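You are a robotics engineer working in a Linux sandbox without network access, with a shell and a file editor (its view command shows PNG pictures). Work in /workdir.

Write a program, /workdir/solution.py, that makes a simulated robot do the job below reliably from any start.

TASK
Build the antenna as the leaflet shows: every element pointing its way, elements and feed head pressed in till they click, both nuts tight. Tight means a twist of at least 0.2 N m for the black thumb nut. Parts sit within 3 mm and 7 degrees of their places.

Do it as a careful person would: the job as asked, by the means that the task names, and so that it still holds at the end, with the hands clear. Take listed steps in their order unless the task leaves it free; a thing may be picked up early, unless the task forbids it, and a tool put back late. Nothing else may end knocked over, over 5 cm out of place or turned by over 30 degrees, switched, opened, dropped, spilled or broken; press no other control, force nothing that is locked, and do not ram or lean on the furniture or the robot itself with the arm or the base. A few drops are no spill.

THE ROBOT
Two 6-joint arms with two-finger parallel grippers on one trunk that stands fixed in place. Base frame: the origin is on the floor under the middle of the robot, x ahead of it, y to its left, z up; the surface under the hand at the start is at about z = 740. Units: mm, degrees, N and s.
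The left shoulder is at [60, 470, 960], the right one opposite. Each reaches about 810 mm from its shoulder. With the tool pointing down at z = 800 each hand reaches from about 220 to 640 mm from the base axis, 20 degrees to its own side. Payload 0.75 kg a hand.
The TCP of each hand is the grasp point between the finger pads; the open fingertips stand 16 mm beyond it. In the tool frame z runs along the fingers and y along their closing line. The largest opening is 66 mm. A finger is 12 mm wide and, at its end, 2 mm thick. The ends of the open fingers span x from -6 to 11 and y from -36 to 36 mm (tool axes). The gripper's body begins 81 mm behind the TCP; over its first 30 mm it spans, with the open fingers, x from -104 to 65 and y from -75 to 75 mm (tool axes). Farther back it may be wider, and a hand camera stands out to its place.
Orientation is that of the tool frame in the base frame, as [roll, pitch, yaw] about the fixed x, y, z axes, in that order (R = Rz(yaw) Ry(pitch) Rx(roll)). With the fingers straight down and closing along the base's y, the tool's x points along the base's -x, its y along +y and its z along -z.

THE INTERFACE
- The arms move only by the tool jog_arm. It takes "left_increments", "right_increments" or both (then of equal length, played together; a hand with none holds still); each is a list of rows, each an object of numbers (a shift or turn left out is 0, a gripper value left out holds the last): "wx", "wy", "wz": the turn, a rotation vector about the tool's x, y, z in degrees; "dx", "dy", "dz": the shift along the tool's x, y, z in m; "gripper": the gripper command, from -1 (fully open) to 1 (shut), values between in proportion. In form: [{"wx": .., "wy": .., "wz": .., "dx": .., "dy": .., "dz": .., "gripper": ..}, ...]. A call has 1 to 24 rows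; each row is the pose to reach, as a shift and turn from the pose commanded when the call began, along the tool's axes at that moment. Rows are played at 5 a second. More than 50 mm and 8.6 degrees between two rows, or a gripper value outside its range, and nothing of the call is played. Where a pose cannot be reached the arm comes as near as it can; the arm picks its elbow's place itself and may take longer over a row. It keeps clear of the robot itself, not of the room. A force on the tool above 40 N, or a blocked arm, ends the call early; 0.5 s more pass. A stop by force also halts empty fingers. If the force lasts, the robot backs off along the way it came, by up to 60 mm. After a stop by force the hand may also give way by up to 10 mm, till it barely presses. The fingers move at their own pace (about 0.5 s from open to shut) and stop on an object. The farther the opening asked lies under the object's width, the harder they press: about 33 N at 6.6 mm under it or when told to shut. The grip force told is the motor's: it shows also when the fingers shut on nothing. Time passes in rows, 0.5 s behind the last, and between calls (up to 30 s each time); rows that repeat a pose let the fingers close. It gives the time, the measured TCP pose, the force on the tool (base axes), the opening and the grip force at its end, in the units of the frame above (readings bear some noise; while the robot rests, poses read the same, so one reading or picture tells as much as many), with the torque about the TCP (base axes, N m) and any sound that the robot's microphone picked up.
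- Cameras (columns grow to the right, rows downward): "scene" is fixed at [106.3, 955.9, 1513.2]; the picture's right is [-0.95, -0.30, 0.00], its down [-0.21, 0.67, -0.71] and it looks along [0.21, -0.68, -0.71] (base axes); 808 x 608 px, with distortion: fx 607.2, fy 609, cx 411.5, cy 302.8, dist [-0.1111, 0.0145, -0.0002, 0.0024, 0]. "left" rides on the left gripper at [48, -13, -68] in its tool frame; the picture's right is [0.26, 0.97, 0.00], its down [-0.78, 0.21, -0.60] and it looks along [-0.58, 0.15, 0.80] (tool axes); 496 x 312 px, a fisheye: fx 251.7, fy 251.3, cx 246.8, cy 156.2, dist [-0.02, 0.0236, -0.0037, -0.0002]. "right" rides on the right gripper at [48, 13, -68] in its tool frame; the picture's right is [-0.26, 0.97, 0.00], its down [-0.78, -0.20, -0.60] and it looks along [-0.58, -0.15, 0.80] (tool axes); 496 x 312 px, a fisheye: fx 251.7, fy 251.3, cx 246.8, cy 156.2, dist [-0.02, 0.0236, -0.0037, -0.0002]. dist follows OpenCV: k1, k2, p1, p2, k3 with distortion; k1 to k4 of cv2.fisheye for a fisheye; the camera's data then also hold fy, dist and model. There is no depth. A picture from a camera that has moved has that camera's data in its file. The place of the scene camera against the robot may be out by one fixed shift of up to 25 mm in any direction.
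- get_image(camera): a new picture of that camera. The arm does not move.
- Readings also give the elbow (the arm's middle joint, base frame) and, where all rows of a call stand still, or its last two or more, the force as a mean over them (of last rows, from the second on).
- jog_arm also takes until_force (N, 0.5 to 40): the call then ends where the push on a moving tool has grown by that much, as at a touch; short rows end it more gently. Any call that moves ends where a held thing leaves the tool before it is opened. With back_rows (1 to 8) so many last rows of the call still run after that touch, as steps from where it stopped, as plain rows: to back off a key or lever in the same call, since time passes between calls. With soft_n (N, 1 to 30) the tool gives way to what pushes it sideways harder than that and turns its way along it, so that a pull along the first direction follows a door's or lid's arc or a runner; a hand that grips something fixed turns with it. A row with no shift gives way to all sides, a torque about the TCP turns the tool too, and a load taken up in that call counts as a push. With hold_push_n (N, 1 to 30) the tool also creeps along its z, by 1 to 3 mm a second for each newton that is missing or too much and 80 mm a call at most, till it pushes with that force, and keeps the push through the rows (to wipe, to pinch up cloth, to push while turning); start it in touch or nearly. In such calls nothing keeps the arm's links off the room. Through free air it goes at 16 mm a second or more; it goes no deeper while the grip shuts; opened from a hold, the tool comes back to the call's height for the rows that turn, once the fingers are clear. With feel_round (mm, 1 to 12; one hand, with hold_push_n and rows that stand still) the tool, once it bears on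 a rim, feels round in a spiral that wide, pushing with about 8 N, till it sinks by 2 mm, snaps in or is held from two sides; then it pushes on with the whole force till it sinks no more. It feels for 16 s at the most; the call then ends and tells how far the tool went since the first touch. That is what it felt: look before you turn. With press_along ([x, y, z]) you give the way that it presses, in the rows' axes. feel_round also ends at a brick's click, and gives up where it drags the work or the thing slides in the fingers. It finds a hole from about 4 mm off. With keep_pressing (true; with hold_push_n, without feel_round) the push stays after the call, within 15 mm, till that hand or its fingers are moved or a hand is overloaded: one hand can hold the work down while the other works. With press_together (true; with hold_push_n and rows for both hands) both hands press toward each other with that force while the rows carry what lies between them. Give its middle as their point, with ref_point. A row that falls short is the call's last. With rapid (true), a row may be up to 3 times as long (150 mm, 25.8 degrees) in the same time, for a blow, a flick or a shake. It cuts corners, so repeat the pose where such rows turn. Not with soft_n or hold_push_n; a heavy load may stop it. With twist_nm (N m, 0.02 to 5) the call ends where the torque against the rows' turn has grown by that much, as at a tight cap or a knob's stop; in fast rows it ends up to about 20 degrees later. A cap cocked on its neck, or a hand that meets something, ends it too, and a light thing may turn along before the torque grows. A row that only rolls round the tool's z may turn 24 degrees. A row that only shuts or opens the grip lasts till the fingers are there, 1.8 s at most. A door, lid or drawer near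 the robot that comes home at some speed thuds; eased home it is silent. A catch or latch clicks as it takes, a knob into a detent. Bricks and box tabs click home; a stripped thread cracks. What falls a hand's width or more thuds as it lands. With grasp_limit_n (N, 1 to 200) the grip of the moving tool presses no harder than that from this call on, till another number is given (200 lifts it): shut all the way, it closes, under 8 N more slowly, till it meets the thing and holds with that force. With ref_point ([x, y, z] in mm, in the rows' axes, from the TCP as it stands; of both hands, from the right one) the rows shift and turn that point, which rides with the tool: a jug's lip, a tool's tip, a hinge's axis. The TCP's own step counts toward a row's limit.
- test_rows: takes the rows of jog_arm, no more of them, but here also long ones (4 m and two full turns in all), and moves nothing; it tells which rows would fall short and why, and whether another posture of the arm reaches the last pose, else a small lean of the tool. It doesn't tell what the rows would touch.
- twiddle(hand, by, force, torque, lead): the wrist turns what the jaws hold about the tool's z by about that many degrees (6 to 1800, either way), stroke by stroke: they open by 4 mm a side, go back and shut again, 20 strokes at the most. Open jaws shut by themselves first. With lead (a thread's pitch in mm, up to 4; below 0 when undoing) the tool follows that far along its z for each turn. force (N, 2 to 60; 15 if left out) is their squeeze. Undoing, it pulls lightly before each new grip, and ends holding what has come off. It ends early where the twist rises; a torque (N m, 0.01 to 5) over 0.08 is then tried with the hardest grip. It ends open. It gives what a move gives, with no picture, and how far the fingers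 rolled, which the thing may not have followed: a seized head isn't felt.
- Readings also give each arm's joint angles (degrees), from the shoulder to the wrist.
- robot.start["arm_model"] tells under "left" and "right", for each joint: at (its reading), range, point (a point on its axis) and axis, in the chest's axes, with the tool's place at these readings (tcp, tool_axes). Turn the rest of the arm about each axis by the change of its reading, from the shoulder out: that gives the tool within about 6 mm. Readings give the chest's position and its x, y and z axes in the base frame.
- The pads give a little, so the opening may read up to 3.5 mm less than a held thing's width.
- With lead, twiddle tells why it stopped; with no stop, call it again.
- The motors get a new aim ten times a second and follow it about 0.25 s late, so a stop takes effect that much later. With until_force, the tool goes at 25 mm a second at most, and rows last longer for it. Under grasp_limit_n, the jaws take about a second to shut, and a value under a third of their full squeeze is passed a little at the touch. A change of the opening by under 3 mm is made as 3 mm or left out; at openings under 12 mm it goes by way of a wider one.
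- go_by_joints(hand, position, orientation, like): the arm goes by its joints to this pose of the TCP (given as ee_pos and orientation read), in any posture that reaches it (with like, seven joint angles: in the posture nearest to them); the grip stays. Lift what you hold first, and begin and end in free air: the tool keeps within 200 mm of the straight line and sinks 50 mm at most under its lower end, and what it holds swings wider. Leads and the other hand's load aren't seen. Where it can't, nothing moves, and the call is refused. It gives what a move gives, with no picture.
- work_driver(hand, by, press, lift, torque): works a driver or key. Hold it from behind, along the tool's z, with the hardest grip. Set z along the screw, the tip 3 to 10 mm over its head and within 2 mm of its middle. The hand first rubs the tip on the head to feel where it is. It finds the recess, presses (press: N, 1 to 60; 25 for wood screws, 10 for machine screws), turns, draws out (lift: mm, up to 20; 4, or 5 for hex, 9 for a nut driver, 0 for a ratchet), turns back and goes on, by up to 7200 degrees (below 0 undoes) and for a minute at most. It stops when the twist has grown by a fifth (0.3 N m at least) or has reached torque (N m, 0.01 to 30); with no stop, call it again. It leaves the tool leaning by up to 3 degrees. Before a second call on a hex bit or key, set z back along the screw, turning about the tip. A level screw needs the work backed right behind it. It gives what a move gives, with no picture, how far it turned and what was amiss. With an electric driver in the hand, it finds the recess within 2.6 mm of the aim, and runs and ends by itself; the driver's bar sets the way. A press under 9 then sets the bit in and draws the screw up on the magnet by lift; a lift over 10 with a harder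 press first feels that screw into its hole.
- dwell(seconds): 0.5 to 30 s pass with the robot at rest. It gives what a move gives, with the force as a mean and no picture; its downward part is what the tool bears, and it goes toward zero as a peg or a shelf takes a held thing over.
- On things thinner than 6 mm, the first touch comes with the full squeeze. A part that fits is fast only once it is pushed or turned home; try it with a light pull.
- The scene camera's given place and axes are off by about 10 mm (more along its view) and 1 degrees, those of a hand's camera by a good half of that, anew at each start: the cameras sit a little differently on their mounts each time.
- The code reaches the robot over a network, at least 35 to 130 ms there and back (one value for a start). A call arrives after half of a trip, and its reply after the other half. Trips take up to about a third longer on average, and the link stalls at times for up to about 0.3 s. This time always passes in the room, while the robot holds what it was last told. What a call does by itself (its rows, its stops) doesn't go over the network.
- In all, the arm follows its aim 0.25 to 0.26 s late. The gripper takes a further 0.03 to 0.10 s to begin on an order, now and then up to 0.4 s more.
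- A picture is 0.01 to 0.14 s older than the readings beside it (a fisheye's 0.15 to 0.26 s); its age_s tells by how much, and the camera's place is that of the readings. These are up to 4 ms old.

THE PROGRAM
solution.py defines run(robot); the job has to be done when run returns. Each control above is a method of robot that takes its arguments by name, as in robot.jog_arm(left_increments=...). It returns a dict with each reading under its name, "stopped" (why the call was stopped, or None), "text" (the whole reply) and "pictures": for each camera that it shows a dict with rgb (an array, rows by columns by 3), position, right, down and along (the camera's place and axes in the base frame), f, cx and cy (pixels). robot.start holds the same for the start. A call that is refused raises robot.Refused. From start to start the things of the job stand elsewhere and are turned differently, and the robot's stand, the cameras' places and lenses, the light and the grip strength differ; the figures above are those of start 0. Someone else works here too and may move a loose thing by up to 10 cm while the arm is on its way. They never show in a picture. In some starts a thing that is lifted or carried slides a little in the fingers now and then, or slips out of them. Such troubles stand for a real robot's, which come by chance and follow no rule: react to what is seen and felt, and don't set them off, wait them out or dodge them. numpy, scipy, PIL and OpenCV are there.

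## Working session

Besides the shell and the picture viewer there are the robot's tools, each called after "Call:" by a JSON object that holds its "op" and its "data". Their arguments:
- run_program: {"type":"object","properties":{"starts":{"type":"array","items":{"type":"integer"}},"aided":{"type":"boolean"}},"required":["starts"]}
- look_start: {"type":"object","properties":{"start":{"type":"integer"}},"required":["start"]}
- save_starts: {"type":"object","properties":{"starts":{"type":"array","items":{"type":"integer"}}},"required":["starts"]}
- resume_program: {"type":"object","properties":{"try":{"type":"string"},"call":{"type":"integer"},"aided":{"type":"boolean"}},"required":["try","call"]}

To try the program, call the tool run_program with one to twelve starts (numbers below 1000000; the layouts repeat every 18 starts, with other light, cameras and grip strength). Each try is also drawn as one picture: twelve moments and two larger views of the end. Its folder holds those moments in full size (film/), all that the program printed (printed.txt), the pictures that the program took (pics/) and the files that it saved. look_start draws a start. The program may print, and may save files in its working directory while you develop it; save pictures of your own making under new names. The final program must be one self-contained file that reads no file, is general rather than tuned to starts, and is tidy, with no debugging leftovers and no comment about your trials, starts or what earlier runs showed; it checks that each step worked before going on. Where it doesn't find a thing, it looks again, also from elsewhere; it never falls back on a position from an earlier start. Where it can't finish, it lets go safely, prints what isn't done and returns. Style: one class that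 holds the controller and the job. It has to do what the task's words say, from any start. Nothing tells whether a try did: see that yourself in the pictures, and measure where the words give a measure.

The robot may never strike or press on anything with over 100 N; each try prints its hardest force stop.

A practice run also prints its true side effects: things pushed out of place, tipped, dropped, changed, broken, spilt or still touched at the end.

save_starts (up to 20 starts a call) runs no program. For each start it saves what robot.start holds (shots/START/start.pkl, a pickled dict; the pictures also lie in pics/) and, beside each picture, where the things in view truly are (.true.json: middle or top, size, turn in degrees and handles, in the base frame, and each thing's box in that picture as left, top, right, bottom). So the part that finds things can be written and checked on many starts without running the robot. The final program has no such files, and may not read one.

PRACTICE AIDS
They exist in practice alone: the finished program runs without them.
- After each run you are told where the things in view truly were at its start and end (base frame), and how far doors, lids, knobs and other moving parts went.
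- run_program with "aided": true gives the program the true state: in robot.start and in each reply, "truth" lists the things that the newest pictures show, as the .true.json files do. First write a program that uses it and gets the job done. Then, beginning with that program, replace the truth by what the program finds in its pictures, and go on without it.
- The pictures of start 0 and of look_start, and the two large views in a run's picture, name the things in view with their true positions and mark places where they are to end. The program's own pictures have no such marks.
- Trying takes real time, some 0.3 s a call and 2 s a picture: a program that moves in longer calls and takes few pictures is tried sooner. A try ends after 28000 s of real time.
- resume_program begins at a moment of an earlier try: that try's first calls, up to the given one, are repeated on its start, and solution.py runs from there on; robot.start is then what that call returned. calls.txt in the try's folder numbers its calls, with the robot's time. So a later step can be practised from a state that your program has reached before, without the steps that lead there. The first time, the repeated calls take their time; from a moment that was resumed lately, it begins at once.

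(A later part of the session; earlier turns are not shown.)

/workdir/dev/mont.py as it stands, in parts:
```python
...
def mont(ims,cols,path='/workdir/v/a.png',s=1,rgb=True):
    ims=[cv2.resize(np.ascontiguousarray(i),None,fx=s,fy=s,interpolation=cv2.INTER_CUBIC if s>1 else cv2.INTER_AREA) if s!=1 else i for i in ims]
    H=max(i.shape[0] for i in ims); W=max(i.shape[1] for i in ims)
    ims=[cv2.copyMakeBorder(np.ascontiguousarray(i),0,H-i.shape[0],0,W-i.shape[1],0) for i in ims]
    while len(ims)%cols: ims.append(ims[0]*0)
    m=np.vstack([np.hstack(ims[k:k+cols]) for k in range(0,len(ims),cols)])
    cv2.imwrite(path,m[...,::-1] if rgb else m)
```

```bash
cd /workdir/runs; cat 006_start0/notes.txt; grep -vE "^(left_|right_|chest|t:)" 006_start1/notes.txt | cut -c1-200; cat 006_start9/notes.txt | tr -d ',' ; cd ../dev; python - <<'EOF'
import pickle; from mont import *
g=lambda im:(255*(im/255.)**.7).astype('uint8')
S=[l for l in pickle.load(open('../runs/006_start0/log.pkl','rb')) if l['kind']=='shot']
S1=[l for l in pickle.load(open('../runs/006_start1/log.pkl','rb')) if l['kind']=='shot']
t=[l for l in S1 if l['tag']=='turn' and l['cam']=='left']
ho=[l for l in S1 if l['tag']=='ho']
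mont([l['pic']['rgb'] for l in S[-4:]]+[g(l['pic']['rgb']) for l in t[:5]+ho[-3:-1]]+[g(ho[-1]['pic']['rgb'][20:332,200:696])],4)
EOF
```

```text
unreach l4
right q [ 43.79  38.52 110.18 130.05  68.99  23.19]
right joints allow a turn about the tool's z of: [60.0, -290.0]
40 950 every row is in reach
[-4.8 -1.6 -0.5  0.1  0.4 -0.8] [-7.7, 10.4, -2.7] [340.4, -0.3, 899.8]
40 930 every row is in reach
[ 1.  -1.2 -2.1  0.2 -0.1  0.4] [1.5, -2.3, -1.1] [340.3, -0.3, 899.6]
40 915 every row is in reach
[ 1.6  2.1 -4.7  0.2  0.1  0.3] [7.8, -10.7, 1.5] [338.3, 0.7, 898.6]
40 908 every row is in reach
[ 1.9  2.2 -1.4  0.1 -0.1  0.3] [5.7, -4.2, 4.7] [338.0, 0.4, 897.2]
25 908 every row is in reach
[10.4   6.5  -3.2   0.5  -0.09  1.6 ] [14.7, -10.2, -0.5] [331.5, 3.3, 896.2]
18 908 every row is in reach
[11.7   8.9  -2.5   0.41 -0.59  2.  ] [18.0, -8.3, -1.0] [326.2, 5.4, 895.9]
far [ 0.5  -2.3  -3.1  -1.    0.6  -0.09]
[[0.0 1.9 -1.4 0.1] [0.8 -0.8 1.7 0.2] [-0.4 0.7 0.2 0.5]]
[[-0.9 -2.0 -1.0 0.4] [0.5 0.1 0.7 0.4] [0.1 -0.3 0.3 0.4]]
[[0.8 -1.3 -0.4 0.2] [-0.6 -0.5 0.1 0.3] [-1.1 0.4 -0.7 0.4]]
[[-0.7 -0.3 -1.5 0.3] [-1.7 0.1 -1.5 0.4] [0.7 0.2 0.7 0.4]]
[[-0.5 -0.3 1.0 0.4] [0.4 0.4 -0.8 0.1] [0.5 0.7 1.0 0.5]]
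[[-2.4 2.5 -1.2 0.3] [-0.9 1.6 -2.0 0.3] [0.7 -0.1 1.2 0.6]]
[[-0.5 -2.4 2.8 0.3] [-0.8 -0.8 -0.2 0.4] [0.5 -2.1 -0.7 0.2]]
[-0.07 -0.5  -0.17 -0.54  0.13  0.47] [ 0.3   1.42  0.48 -0.64  0.18  0.54]
far [ 0.9  2.3 -1.3  0.5 -0.4  0.3]
[[0.7 -0.2 0.9 0.6] [0.6 0.1 -1.2 0.1] [-0.0 0.5 -2.0 0.1]]
[[0.7 -0.2 0.5 0.2] [-0.5 0.1 -1.9 0.3] [1.3 2.0 -1.8 0.7]]
[[0.8 -0.8 -0.8 0.2] [0.3 -0.8 -1.3 0.3] [-1.1 0.3 -0.9 0.2]]
[[0.6 -0.4 1.2 0.4] [0.0 0.5 -0.4 0.2] [0.0 0.7 -1.2 0.2]]
[[-1.0 0.2 0.4 0.2] [0.1 -0.1 0.3 0.2] [0.3 0.2 0.9 0.2]]
[[-2.1 -1.6 1.9 0.1] [-1.1 0.2 -5.3 0.5] [0.9 -0.5 -0.4 0.2]]
[[1.0 -1.1 1.4 0.3] [1.2 -1.1 1.9 0.3] [1.3 -1.1 1.1 0.4]]
[-0.27 -0.08 -1.22 -0.04  0.15 -0.08] [ 0.13  2.52 -0.26  0.14  0.78  0.24]
far [-3.  -2.4  2.7 -0.3 -1.  -0. ]
[[-0.1 0.9 1.4 0.8] [-0.5 -0.4 -1.2 0.3] [-1.0 -0.5 -1.7 0.2]]
[[-2.2 -3.7 -4.3 1.2] [0.3 -0.3 0.9 0.4] [-0.9 -0.2 -0.9 0.5]]
[[-0.1 -1.3 1.3 0.3] [-1.2 0.6 -1.3 0.4] [0.4 -1.5 -0.2 0.4]]
[[0.6 -0.2 1.1 0.3] [-0.4 -0.9 0.3 0.3] [0.1 0.0 -0.4 0.3]]
[[0.8 -0.0 1.6 0.6] [-0.2 -0.7 0.9 0.3] [-1.1 0.6 -0.5 0.5]]
[[1.2 -0.9 -0.2 0.2] [0.2 -0.9 -1.6 0.4] [0.6 -0.9 -0.5 0.1]]
[[0.4 0.7 0.6 0.2] [0.8 0.0 1.3 0.3] [-0.3 -0.4 -0.1 0.1]]
[-0.16 -0.35 -0.12 -1.09 -0.11  0.71] [ 0.25  1.18  0.48 -0.89  0.08  0.74]
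```

View /workdir/v/a.png

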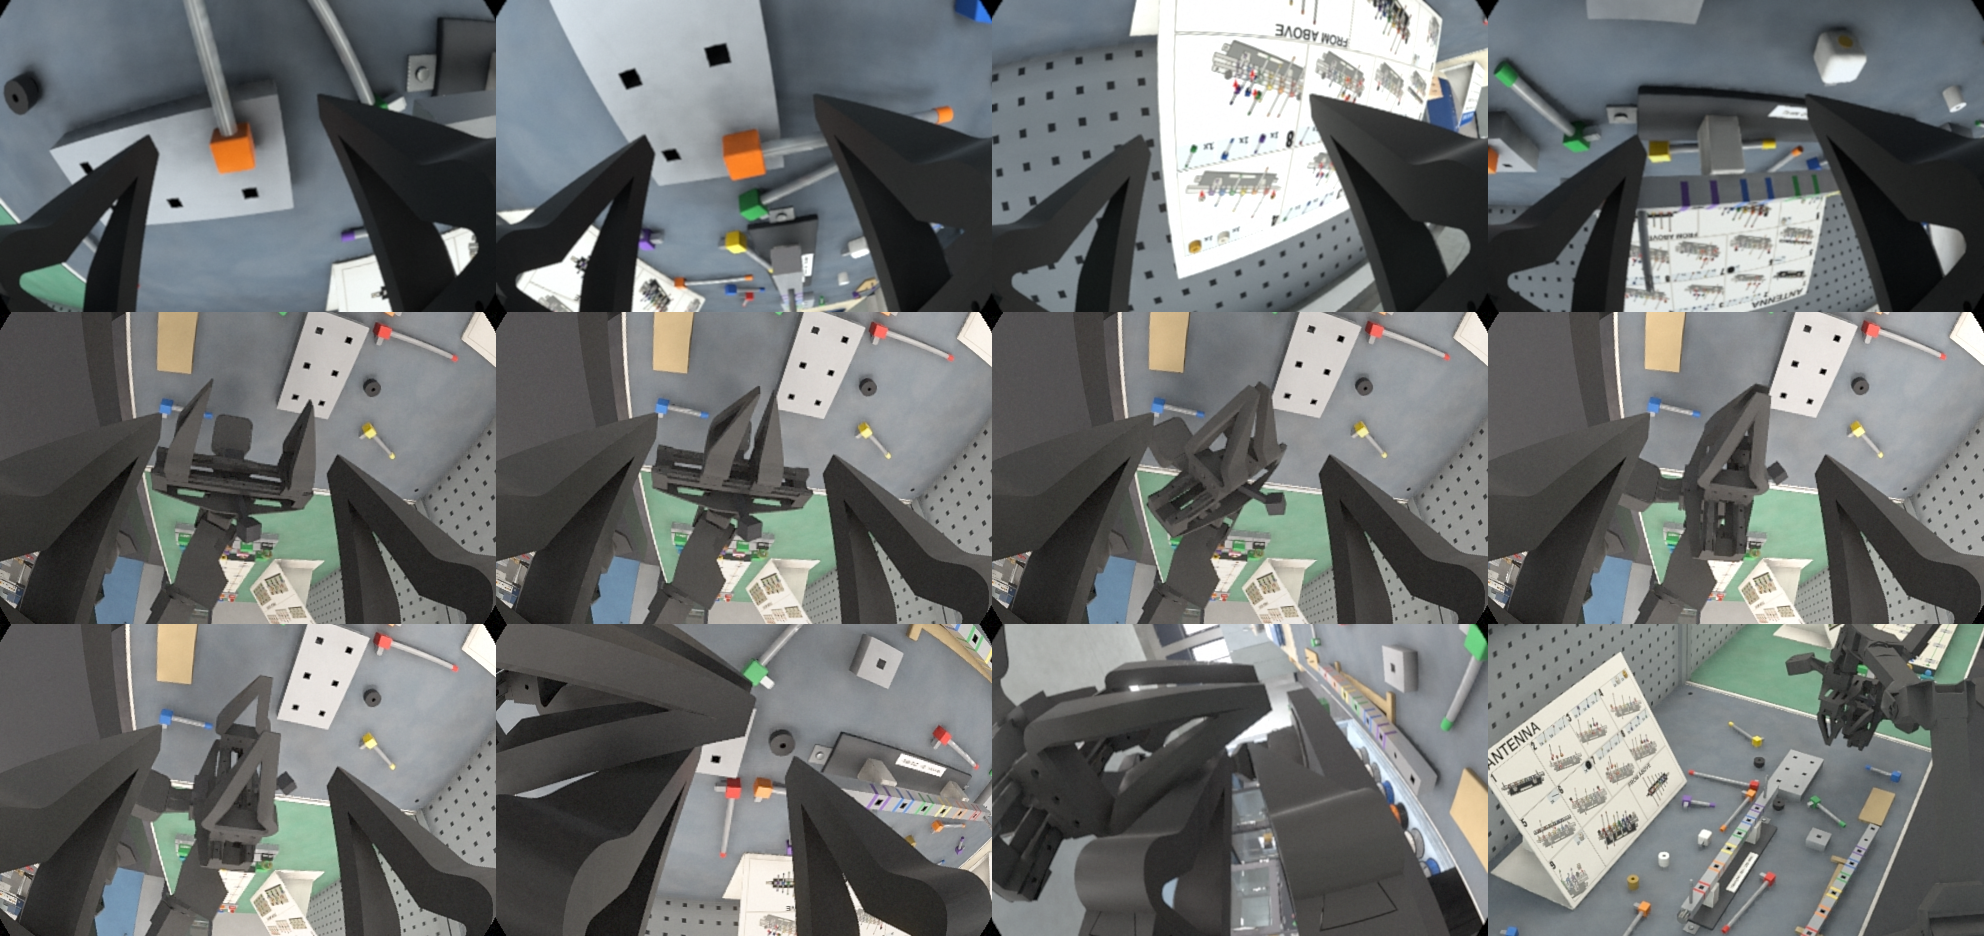

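```bash
cd /workdir; ls; ls dev runs; cat dev/kin.py; cat dev/vis0.py; cat dev/rig.py; cat dev/mont.py
```

```text
dev
pics
runs
shots
solution.py
start0
v
dev:
__pycache__
e1.pkl
e1.py
e2.py
e3.py
kin.py
mont.py
rig.py
vis0.py

runs:
002_start0
003_start0
003_start1
004_start0
004_start7
005_start0
005_start1
005_start4
005_start9
006_start0
006_start1
006_start9
import numpy as np
from scipy.spatial.transform import Rotation as Rot
L1,L2,L3,BEND=305.853,300.0,199.744,11.227
SH={'left':np.array([60.,470,960]),'right':np.array([60.,-470,960])}
def Rx(a): a=np.radians(a);c,s=np.cos(a),np.sin(a);return np.array([[1,0,0],[0,c,-s],[0,s,c]])
def Ry(a): a=np.radians(a);c,s=np.cos(a),np.sin(a);return np.array([[c,0,s],[0,1,0],[-s,0,c]])
def Rz(a): a=np.radians(a);c,s=np.cos(a),np.sin(a);return np.array([[c,-s,0],[s,c,0],[0,0,1]])
def T(R=None,p=(0,0,0)):
    M=np.eye(4)
    if R is not None: M[:3,:3]=R
    M[:3,3]=p; return M
inv=np.linalg.inv
DOWN=np.diag([-1.,1,-1])
def fk(h,q):
    az,a,b,c,d,e=q
    R=Rz(az); p=SH[h]+R@Ry(a+BEND)@[0,0,L1]
    R=R@Ry(a+b); p=p+R@[0,0,L2]
    R=R@Rz(c)@Ry(d)@Rz(e)
    return T(R,p+R@[0,0,L3])
def ik(h,M,like=None):
    W=M[:3,3]-L3*M[:3,2]-SH[h]
    az=np.degrees(np.arctan2(W[1],W[0])); r=np.hypot(W[0],W[1]); D=np.linalg.norm(W)
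    if D>L1+L2: return None
    el=np.arccos((D*D-L1*L1-L2*L2)/(2*L1*L2))
    a=np.degrees(np.arctan2(r,W[2])-np.arctan2(L2*np.sin(el),L1+L2*np.cos(el)))-BEND; b=np.degrees(el)+BEND
    Q=(Rz(az)@Ry(a+b)).T@M[:3,:3]
    d=np.degrees(np.arccos(np.clip(Q[2,2],-1,1))); c=np.degrees(np.arctan2(Q[1,2],Q[0,2])); e=np.degrees(np.arctan2(Q[2,1],-Q[2,0]))
    w=lambda x:(x+180)%360-180
    s=[np.array([az,a,b,c,d,e]),np.array([az,a,b,w(c+180),-d,w(e+180)])]
    if like is None: like=np.zeros(6)
    return min(s,key=lambda x:abs(x[3]-like[3]))
def pose(r,h): return T(Rot.from_euler('xyz',r[h+'_orientation'],degrees=True).as_matrix(),r[h+'_ee_pos'])
def joints(r,h):
    q=np.array(r[h+'_joint angles'])[[0,1,3,4,5,6]]
    return q*([-1,1,1,-1,1,-1] if h=='left' else [1,1,1,1,1,1])
def diff(A,B):
    return np.r_[B[:3,3]-A[:3,3],Rot.from_matrix(B[:3,:3]@A[:3,:3].T).as_rotvec(degrees=True)]
import numpy as np, cv2
from scipy.spatial import ConvexHull
from scipy.ndimage import map_coordinates
from kin import *
np.set_printoptions(precision=2,suppress=True,linewidth=200)
def cam_pose(p): 
    U,_,V=np.linalg.svd(np.array([p['right'],p['down'],p['along']]).T); return T(U@V,p['position'])
def ap(M,P): return np.asarray(P)@M[:3,:3].T+M[:3,3]
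def proj(c,P):
    P=np.asarray(P,float);k=c['dist']
    if c['model']=='fisheye':
        r=np.hypot(P[...,0],P[...,1])+1e-9; t=np.minimum(np.arctan2(r,P[...,2]),1.6); t2=t*t
        s=t*(1+t2*(k[0]+t2*(k[1]+t2*(k[2]+t2*k[3]))))/r; x,y=P[...,0]*s,P[...,1]*s
    else:
        a,b=P[...,0]/P[...,2],P[...,1]/P[...,2]; r2=np.minimum(a*a+b*b,2); s=1+r2*(k[0]+r2*(k[1]+r2*k[4]))
        x=a*s+2*k[2]*a*b+k[3]*(r2+2*a*a); y=b*s+k[2]*(r2+2*b*b)+2*k[3]*a*b
    return np.stack([c['f']*x+c['cx'],c['fy']*y+c['cy']],-1)
def rays(c,uv):
    K=np.array([[c['f'],0,c['cx']],[0,c['fy'],c['cy']],[0,0,1]]);uv=np.asarray(uv,float).reshape(-1,1,2)
    x=(cv2.fisheye.undistortPoints(uv,K,np.array(c['dist'],float)) if c['model']=='fisheye' else cv2.undistortPoints(uv,K,np.array(c['dist'],float)))[:,0]
    d=np.c_[x,np.ones(len(x))]; return d/np.linalg.norm(d,axis=1,keepdims=True)
def ex(x): return T(Rot.from_rotvec(x[3:6],degrees=True).as_matrix(),x[:3])
def lg(M): return np.r_[M[:3,3],Rot.from_matrix(M[:3,:3]).as_rotvec(degrees=True)]
def samp(im,uv):
    return cv2.remap(im,uv[...,0].astype('f4').reshape(len(uv),-1),uv[...,1].astype('f4').reshape(len(uv),-1),cv2.INTER_LINEAR,borderMode=cv2.BORDER_REPLICATE).reshape(uv.shape[:-1]+im.shape[2:])
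import numpy as np, time, pickle
from vis0 import *
np.set_printoptions(precision=2,suppress=True,linewidth=200)
class Rig:
    def __init__(s,robot):
        s.robot=robot; s.r=robot.start; s.cmd={h:pose(s.r,h) for h in SH}; s.log=[]
    def rows(s,h,M,step=30,turn=6):
        D=inv(s.cmd[h])@M; d=D[:3,3]; w=Rot.from_matrix(D[:3,:3]).as_rotvec(degrees=True)
        n=int(max(1,np.ceil(np.linalg.norm(d)/step),np.ceil(np.linalg.norm(w)/turn)))
        return d,w,n
    def move(s,h,M,step=30,turn=6,hold=0,g=None,**kw):
        while True:
            d,w,n=s.rows(h,M,step,turn); m=min(n,24-hold)
            ks=list(range(1,m+1))+[m]*hold
            rows=[dict(dx=d[0]*k/n/1000,dy=d[1]*k/n/1000,dz=d[2]*k/n/1000,wx=w[0]*k/n,wy=w[1]*k/n,wz=w[2]*k/n) for k in ks]
            if g is not None:
                for r in rows: r['gripper']=g
            s.r=s.robot.jog_arm(**{h+'_increments':rows},**kw)
            s.cmd[h]=s.cmd[h]@T(Rot.from_rotvec(w*m/n,degrees=True).as_matrix(),d*m/n)
            if s.r['stopped']: print('STOPPED',s.r['stopped'])
            s.log.append(dict(kind='move',h=h,cmd=s.cmd[h].copy(),r={k:v for k,v in s.r.items() if k!='pictures'}))
            if m==n or s.r['stopped']: return s.r
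    def shot(s,c,tag=''):
        r=s.robot.get_image(camera=c)
        s.log.append(dict(kind='shot',cam=c,pic=r['pictures'][c],r={k:v for k,v in s.r.items() if k!='pictures'},truth=r.get('truth'),tag=tag))
        return r['pictures'][c]
    def save(s): pickle.dump(s.log,open('log.pkl','wb'))
    def init2(s):
        s.up={h:np.array([-.2,-.85,-.5,-.7,-.5,-.6]) for h in SH}; s.dn={h:np.array([.3,1.5,.6,.7,.4,.6]) for h in SH}
    def q(s,h): return ik(h,pose(s.r,h),joints(s.r,h))
    def send(s,h,Ms,g=None,**kw):
        out=[];A=s.cmd[h]
        for M in Ms:
            d=lg(inv(A)@M);n=int(np.ceil(max(np.linalg.norm(d[:3])/45,np.linalg.norm(d[3:])/8,1e-9)))
            out+=[A@ex(d*k/n) for k in range(1,n)]+[M];A=M
        Ms=out
        for k in range(0,len(Ms),24):
            rows=[]
            for M in Ms[k:k+24]:
                D=inv(s.cmd[h])@M; w=Rot.from_matrix(D[:3,:3]).as_rotvec(degrees=True); d=D[:3,3]/1000
                rows.append(dict(dx=d[0],dy=d[1],dz=d[2],wx=w[0],wy=w[1],wz=w[2],**({} if g is None else {'gripper':g})))
            s.r=s.robot.jog_arm(**{h+'_increments':rows},**kw); s.cmd[h]=M
            s.log.append(dict(kind='move',h=h,cmd=s.cmd[h].copy(),r={k:v for k,v in s.r.items() if k!='pictures'}))
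            if s.r['stopped']: s.say('STOPPED',s.r['stopped']); s.cmd[h]=pose(s.r,h); break
    def say(s,*a): print(*a,file=open('notes.txt','a'))
    def track(s,h,Q,g=None,hold=1,eps=.04):
        q=s.q(h); c=ik(h,s.cmd[h],q); Ms=[]; last=np.zeros(6)
        for t in Q:
            e=t-q; m=abs(e)>eps
            c=np.where(m,t-np.where(e>0,s.up[h],s.dn[h]),c); q=np.where(m,t,q); last=np.where(m,np.sign(e),last); Ms.append(fk(h,c))
        q0=s.q(h); s.send(h,Ms+[Ms[-1]]*hold,g); q=s.q(h); lag=q-c
        for j in range(6):
            if last[j]>0 and (abs(q[j]-q0[j])>.08 or q[j]<t[j]): s.up[h][j]+=.7*(lag[j]-s.up[h][j])
            if last[j]<0 and (abs(q[j]-q0[j])>.08 or q[j]>t[j]): s.dn[h][j]+=.7*(lag[j]-s.dn[h][j])
    def line(s,h,M,g=None,step=20,turn=4.,hold=1):
        A=pose(s.r,h); d=diff(A,M); n=int(max(1,np.ceil(np.linalg.norm(d[:3])/step),np.ceil(np.linalg.norm(d[3:])/turn)));Q=[];q=s.q(h)
        for k in range(1,n+1):
            q=ik(h,T(Rot.from_rotvec(d[3:]*k/n,degrees=True).as_matrix()@A[:3,:3],A[:3,3]+d[:3]*k/n),q);Q.append(q)
        s.track(h,Q,g,hold)
    def jline(s,h,M,g=None,like=None):
        a=s.q(h); b=ik(h,M,a if like is None else like); P=[fk(h,a+(b-a)*t) for t in np.linspace(0,1,21)]
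        D=np.array([diff(x,y) for x,y in zip(P,P[1:])]); n=int(np.ceil(20*max(np.linalg.norm(D[:,:3],axis=1).max()/22,np.linalg.norm(D[:,3:],axis=1).max()/4.5)))+1
        s.track(h,[a+(b-a)*k/n for k in range(1,n+1)],g,2)
import cv2, numpy as np
def mont(ims,cols,path='/workdir/v/a.png',s=1,rgb=True):
    ims=[cv2.resize(np.ascontiguousarray(i),None,fx=s,fy=s,interpolation=cv2.INTER_CUBIC if s>1 else cv2.INTER_AREA) if s!=1 else i for i in ims]
    H=max(i.shape[0] for i in ims); W=max(i.shape[1] for i in ims)
    ims=[cv2.copyMakeBorder(np.ascontiguousarray(i),0,H-i.shape[0],0,W-i.shape[1],0) for i in ims]
    while len(ims)%cols: ims.append(ims[0]*0)
    m=np.vstack([np.hstack(ims[k:k+cols]) for k in range(0,len(ims),cols)])
    cv2.imwrite(path,m[...,::-1] if rgb else m)
```

View /workdir/start0/pics/000_scene.png

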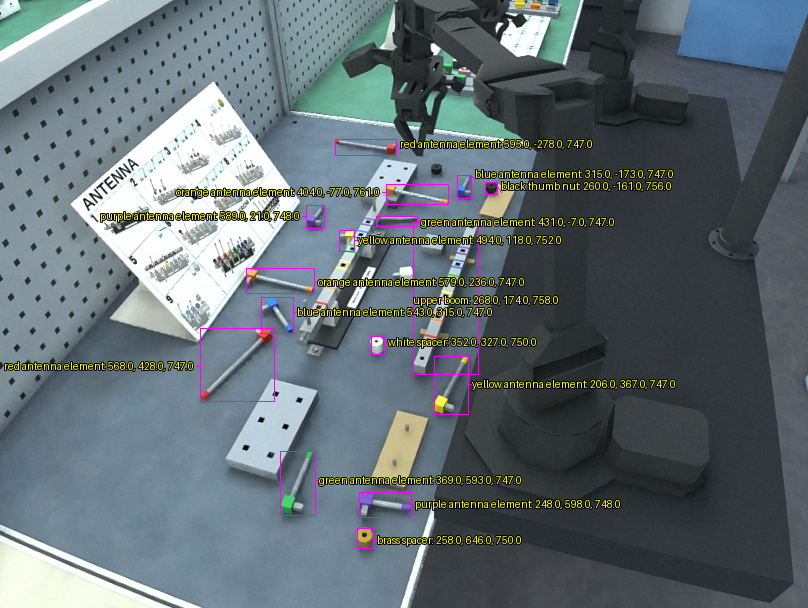

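```bash
cd /workdir; cat solution.py | head -80; ls shots/0 shots/0/pics; cat > /tmp/m1.py <<'E'
import sys; sys.path.insert(0,'/workdir/dev')
import pickle,cv2,numpy as np
from mont import mont
ims=[pickle.load(open(f'/workdir/shots/{k}/start.pkl','rb'))['pictures']['scene']['rgb'][90:590,130:600].copy() for k in range(18)]
for k,i in enumerate(ims): cv2.putText(i,str(k),(5,25),0,1,(255,255,0),2)
mont(ims[:9],3,'/workdir/v/a.png'); mont(ims[9:],3,'/workdir/v/b.png')
E
python3 /tmp/m1.py
```

```text
import sys,os; sys.path.insert(0,'/workdir/dev')
from rig import *
def run(robot):
    g=Rig(robot); g.init2(); n=int(os.getcwd().split('start')[-1].split('_')[0])
    try: {0:A,1:B,4:C,9:D}[n](g,robot)
    finally: g.save()
def aim(h,t,dist,yaw=0,pitch=0):
    R=Rz(yaw)@Ry(-pitch)@DOWN; return T(R,np.array(t)-R@np.array([-.58,.15*(1 if h=='left' else -1),.8])*dist)
def A(g,robot):
    g.jline('left',T(DOWN,[300,400,1000]))
    h='right'
    for tag,t,d,y,p in [('rack',[470,-80,770],45,0,0),('rack',[470,-80,770],45,90,10),('l4',[790,50,900],150,35,55),('l4',[790,50,900],110,35,65),('post',[462,110,765],110,30,35)]:
        M=aim(h,t,d,y,p)
        if ik(h,M) is None: g.say('unreach',tag); continue
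        U=pose(g.r,h); U[2,3]=max(U[2,3],880); g.line(h,U)
        U=M.copy(); U[2,3]=max(U[2,3],880); g.jline(h,U); g.line(h,M,hold=2); g.shot(h,tag)
def B(g,robot):
    g.jline('left',T(DOWN,[330,400,1050]))
    H=lambda roll:T(np.array([[0,1,0],[0,0,1],[1,0,0.]])@Rz(roll),[340,0,900])
    g.jline('right',H(0),like=np.array([0,0,0,70,60,0]))
    g.say('right q',g.q('right'))
    g.jline('left',T(Rz(-90)@Ry(-15)@DOWN,[340,30,1010]))
    for roll,op in [(0,-1),(0,.7),(45,.7),(90,.7),(90,-1),(0,.7)]:
        g.line('right',H(roll),g=op,hold=3); g.shot('left','turn'); g.shot('scene','turn')
    g.line('right',H(0),g=.75,hold=3)
    for yaw in(0,):
        g.jline('left',T(Rz(yaw)@DOWN,[340,10,980]),g=0)
    g.line('right',H(90),g=.75,hold=3); g.say(g.r['text'])
    for roll in (90,):
      for dx,z in [(40,950),(40,930),(40,915),(40,908),(25,908),(18,908)]:
        M=T(DOWN,[340+dx,10,z]); D=inv(g.cmd['left'])@M; w=Rot.from_matrix(D[:3,:3]).as_rotvec(degrees=True); d=D[:3,3]/1000
        r=robot.test_rows(left_increments=[dict(dx=d[0],dy=d[1],dz=d[2],wx=w[0],wy=w[1],wz=w[2])]); g.say(dx,z,r['text'])
        g.line('left',M,step=10); g.say(diff(M,pose(g.r,'left')),g.r['left_contact_force'],g.r['right_ee_pos']); g.shot('left','ho'); g.shot('right','ho')
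        if g.r['stopped']: break
    g.shot('scene','ho')
def C(g,robot):
    h='left'; M=T(DOWN,[500,540,800]); g.jline(h,T(DOWN,[480,560,900]),g=1); M=T(DOWN,[480,560,775]); g.line(h,M)
    def show(t): g.say(t,g.r['t'],'pos',g.r[h+'_ee_pos'],g.r[h+'_orientation'],'cmd',g.cmd[h][:3,3],'lag',g.q(h)-ik(h,g.cmd[h]),'F',g.r[h+'_contact_force'],g.r[h+'_moment'],g.r['stopped'])
    for z in list(range(770,700,-7))+[720,740,760,775]:
        g.line(h,T(DOWN,[480,560,z]),hold=2) if z>765 else g.move(h,T(DOWN,[480,560,z-6]),hold=2); show('press')
    g.line(h,M);show('free')
    g.move(h,T(DOWN,[480,560,720]),step=5,until_force=5); show('until'); g.say(g.r['text'].split('\n')[0:2],[k for k in g.r if 'left' not in k and 'right' not in k])
    for F in(10,25):
        g.r=robot.jog_arm(left_increments=[{}]*12,hold_push_n=F); show('push%d'%F); g.say([l for l in g.r['text'].split('\n') if not l.startswith(('left_','right_','chest'))])
    g.r=robot.dwell(seconds=1); show('dwell')
    g.r=robot.jog_arm(left_increments=[dict(dz=-.01*k) for k in range(1,7)]); show('back60')
    g.r=robot.go_by_joints(hand=h,position=[480,560,850],orientation=[180,0,180]); g.cmd[h]=T(DOWN,[480,560,850]); show('joints')
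    for p in([480,560,870],[480,560,850]): g.move(h,T(DOWN,p)); show('free')
def D(g,robot):
    rng=np.random.default_rng(0)
    g.jline('right',T(DOWN,[250,-330,1050]));h='left'
    for p in([450,450,900],[455,140,900],[300,600,900]):
        M=T(DOWN,p); g.jline(h,M); g.say('far',diff(M,pose(g.r,h)))
        for k in range(7):
            N=M@T(Rot.from_rotvec(rng.normal(0,1,3),degrees=True).as_matrix(),rng.normal(0,[2,2,2] if k<5 else [1,1,20]))
            e=[]
            for i in range(3): g.line(h,N); d=diff(N,pose(g.r,h)); e.append(d[:3].round(1).tolist()+[round(np.linalg.norm(d[3:]),1).item()])
            g.say(e)
        g.say(g.up[h],g.dn[h])
shots/0:
pics
start.pkl

shots/0/pics:
000_left.json
000_left.png
000_left.true.json
000_right.json
000_right.png
000_right.true.json
000_scene.json
000_scene.png
000_scene.true.json
```

View /workdir/v/a.png

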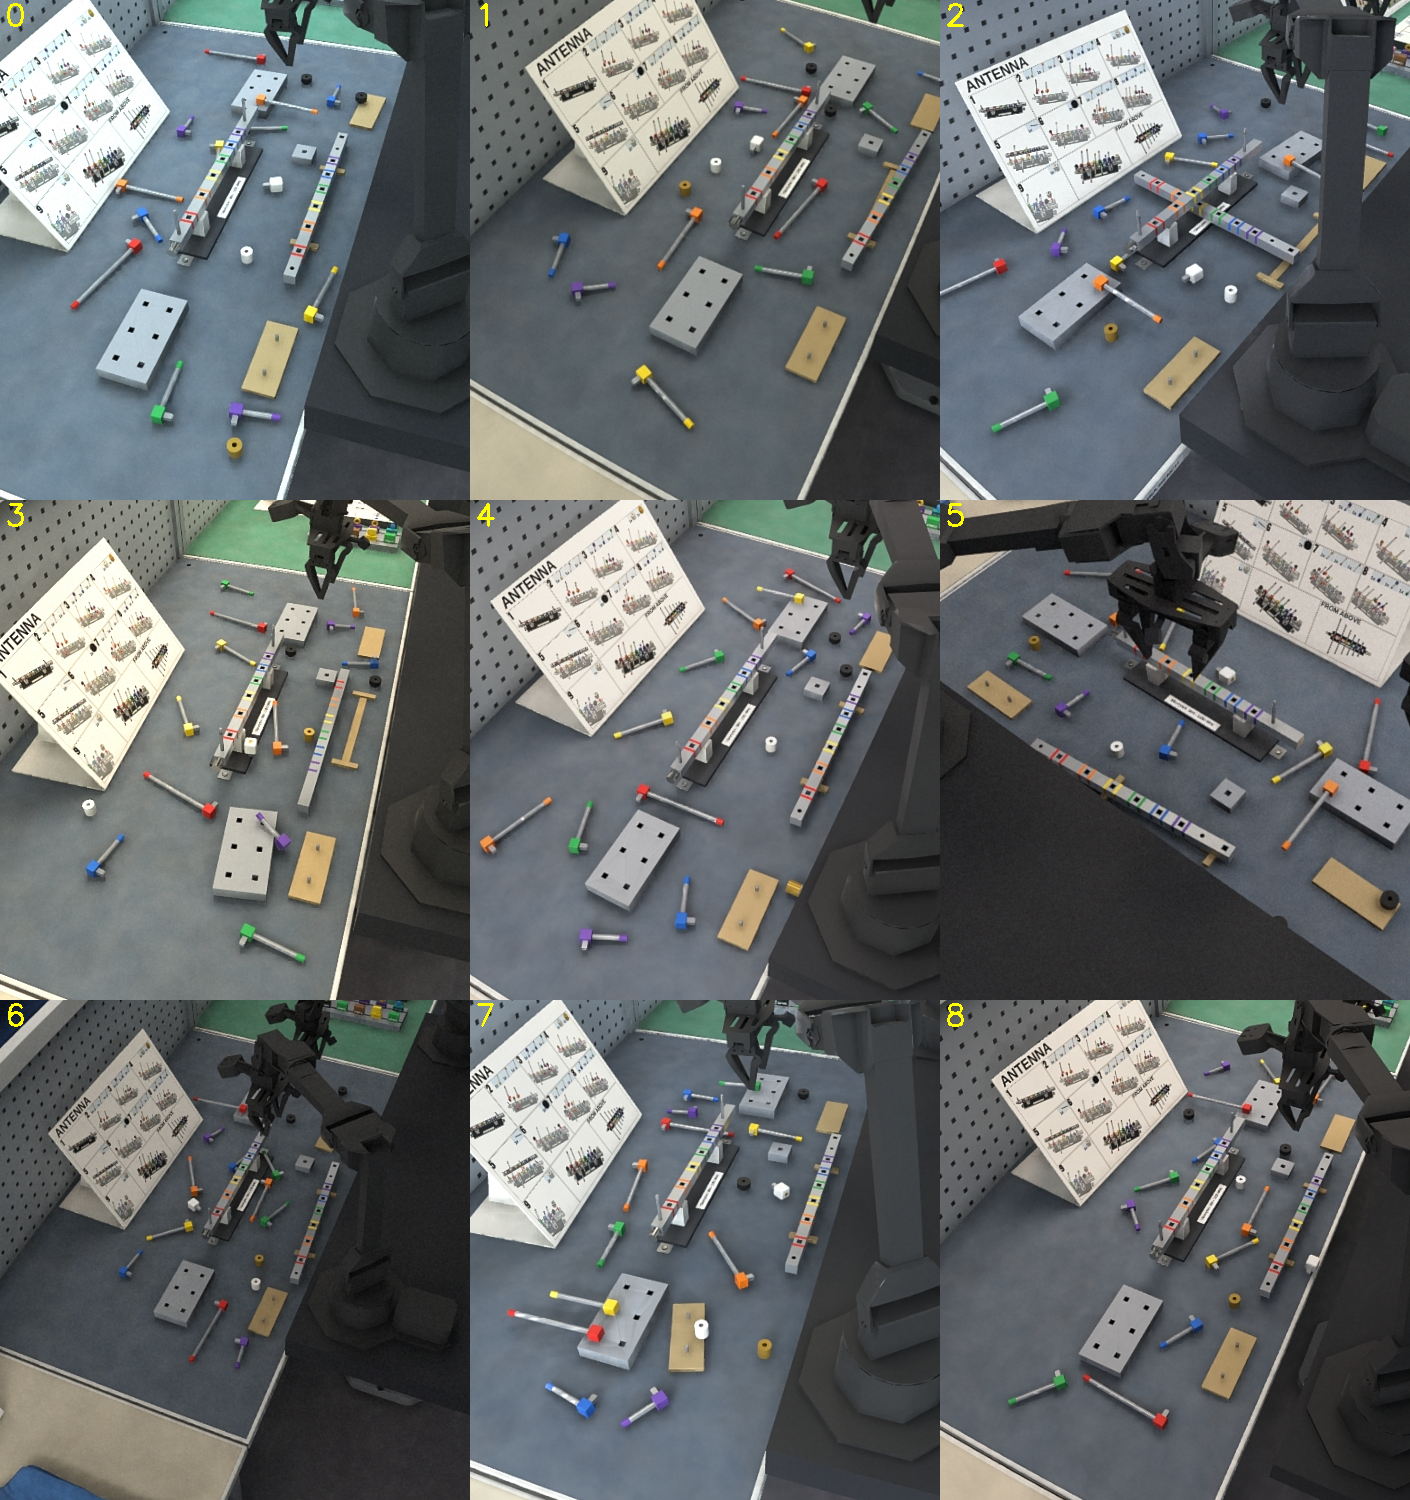

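View /workdir/v/b.png

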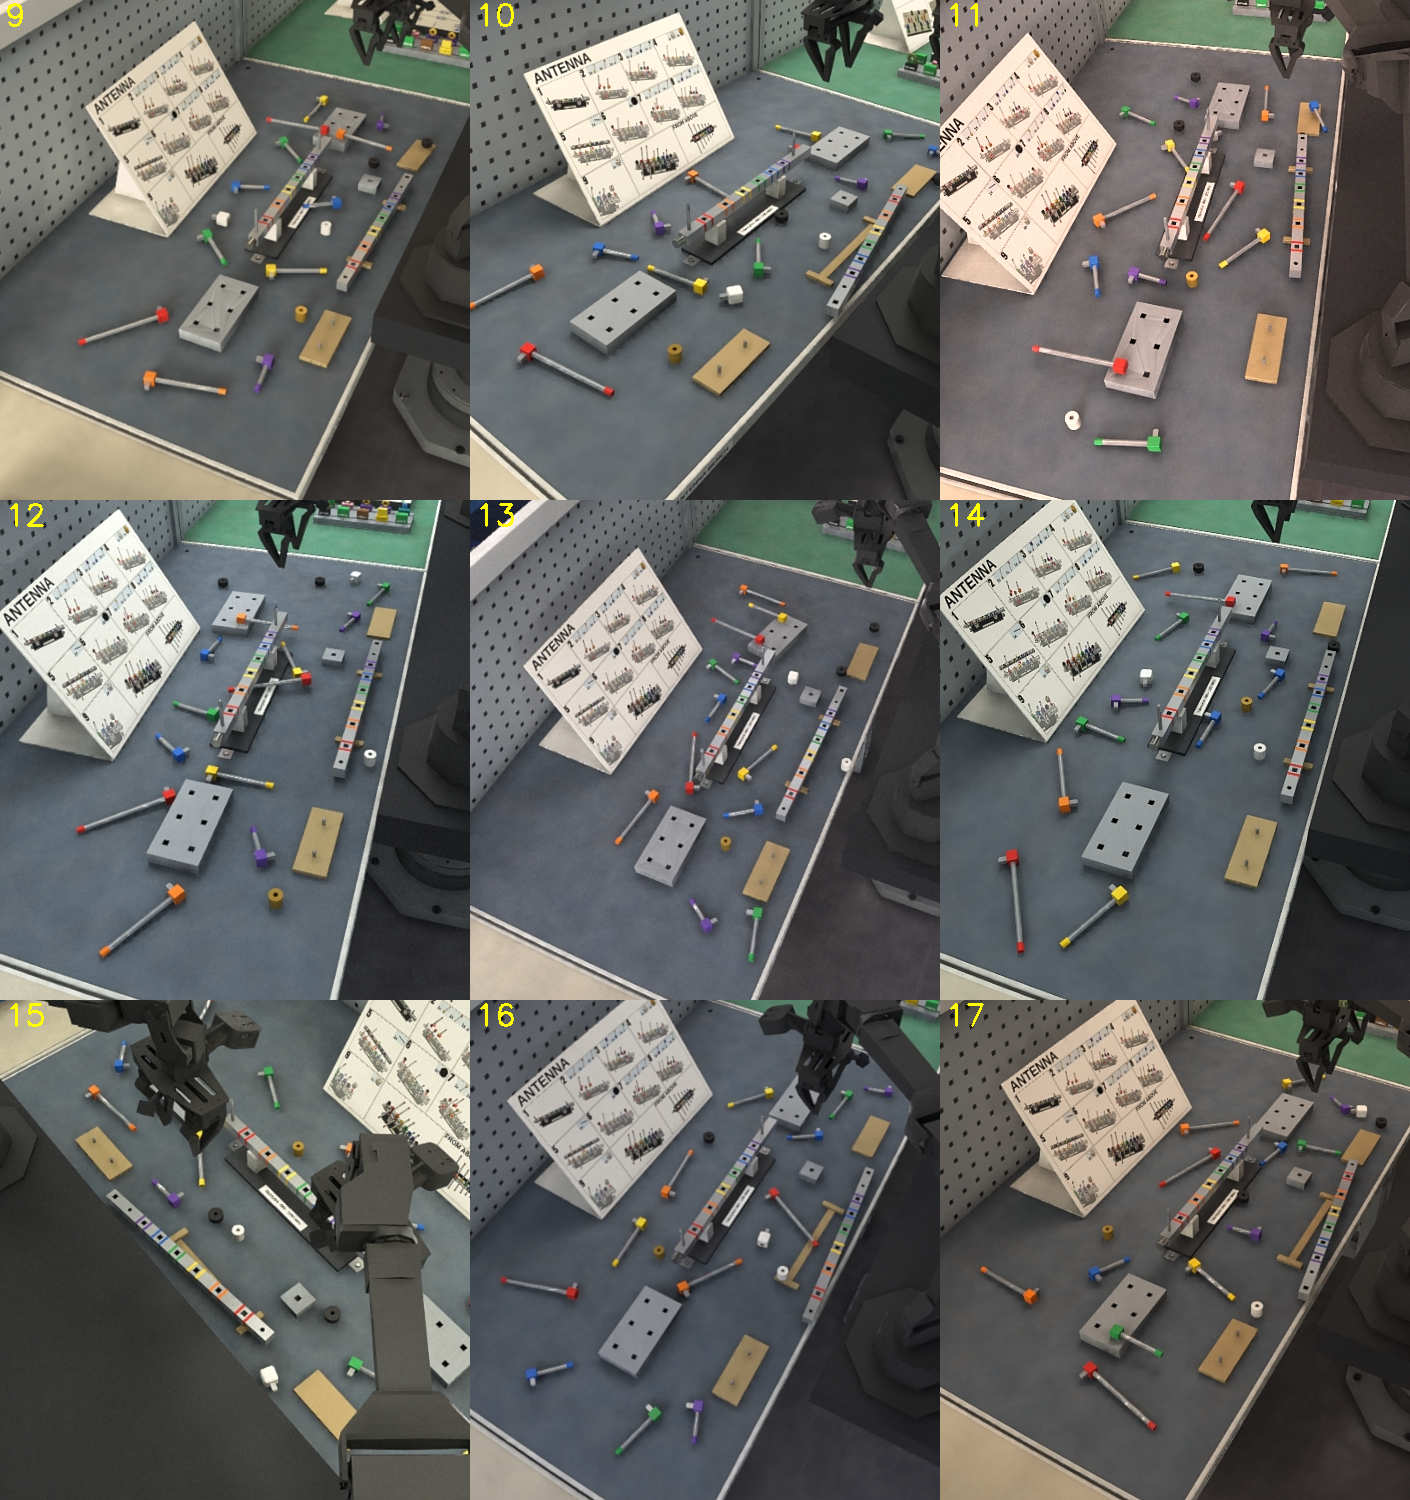

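```bash
cd /workdir; cat > /tmp/m1.py <<'E'
import sys; sys.path.insert(0,'/workdir/dev')
import pickle,cv2,numpy as np
from mont import mont
L=pickle.load(open('/workdir/runs/004_start0/log.pkl','rb'))
S=[e for e in L if e['kind']=='shot' and e['tag']=='finger']
print([(e['cam'],e['r'][e['cam']+'_gripper_width']) for e in S])
g=lambda i:(255*(i/255.)**.55).astype('u1')
mont([g(S[k]['pic']['rgb']) for k in (0,2,3,5)],2,'/workdir/v/a.png',s=1.8)
L=pickle.load(open('/workdir/runs/006_start1/log.pkl','rb'))
S=[e for e in L if e['kind']=='shot' and e['tag']=='turn' and e['cam']=='left']
mont([g(e['pic']['rgb']) for e in S],2,'/workdir/v/b.png',s=1.6)
E
python3 /tmp/m1.py
```

```text
[('left', 65.9), ('left', 53.1), ('left', 40.0), ('left', 26.0), ('left', 16.9), ('left', 6.0), ('left', 0.0), ('left', 65.7), ('right', 65.9), ('right', 53.1), ('right', 40.0), ('right', 26.0), ('right', 16.9), ('right', 6.0), ('right', 0.0), ('right', 65.7)]
```

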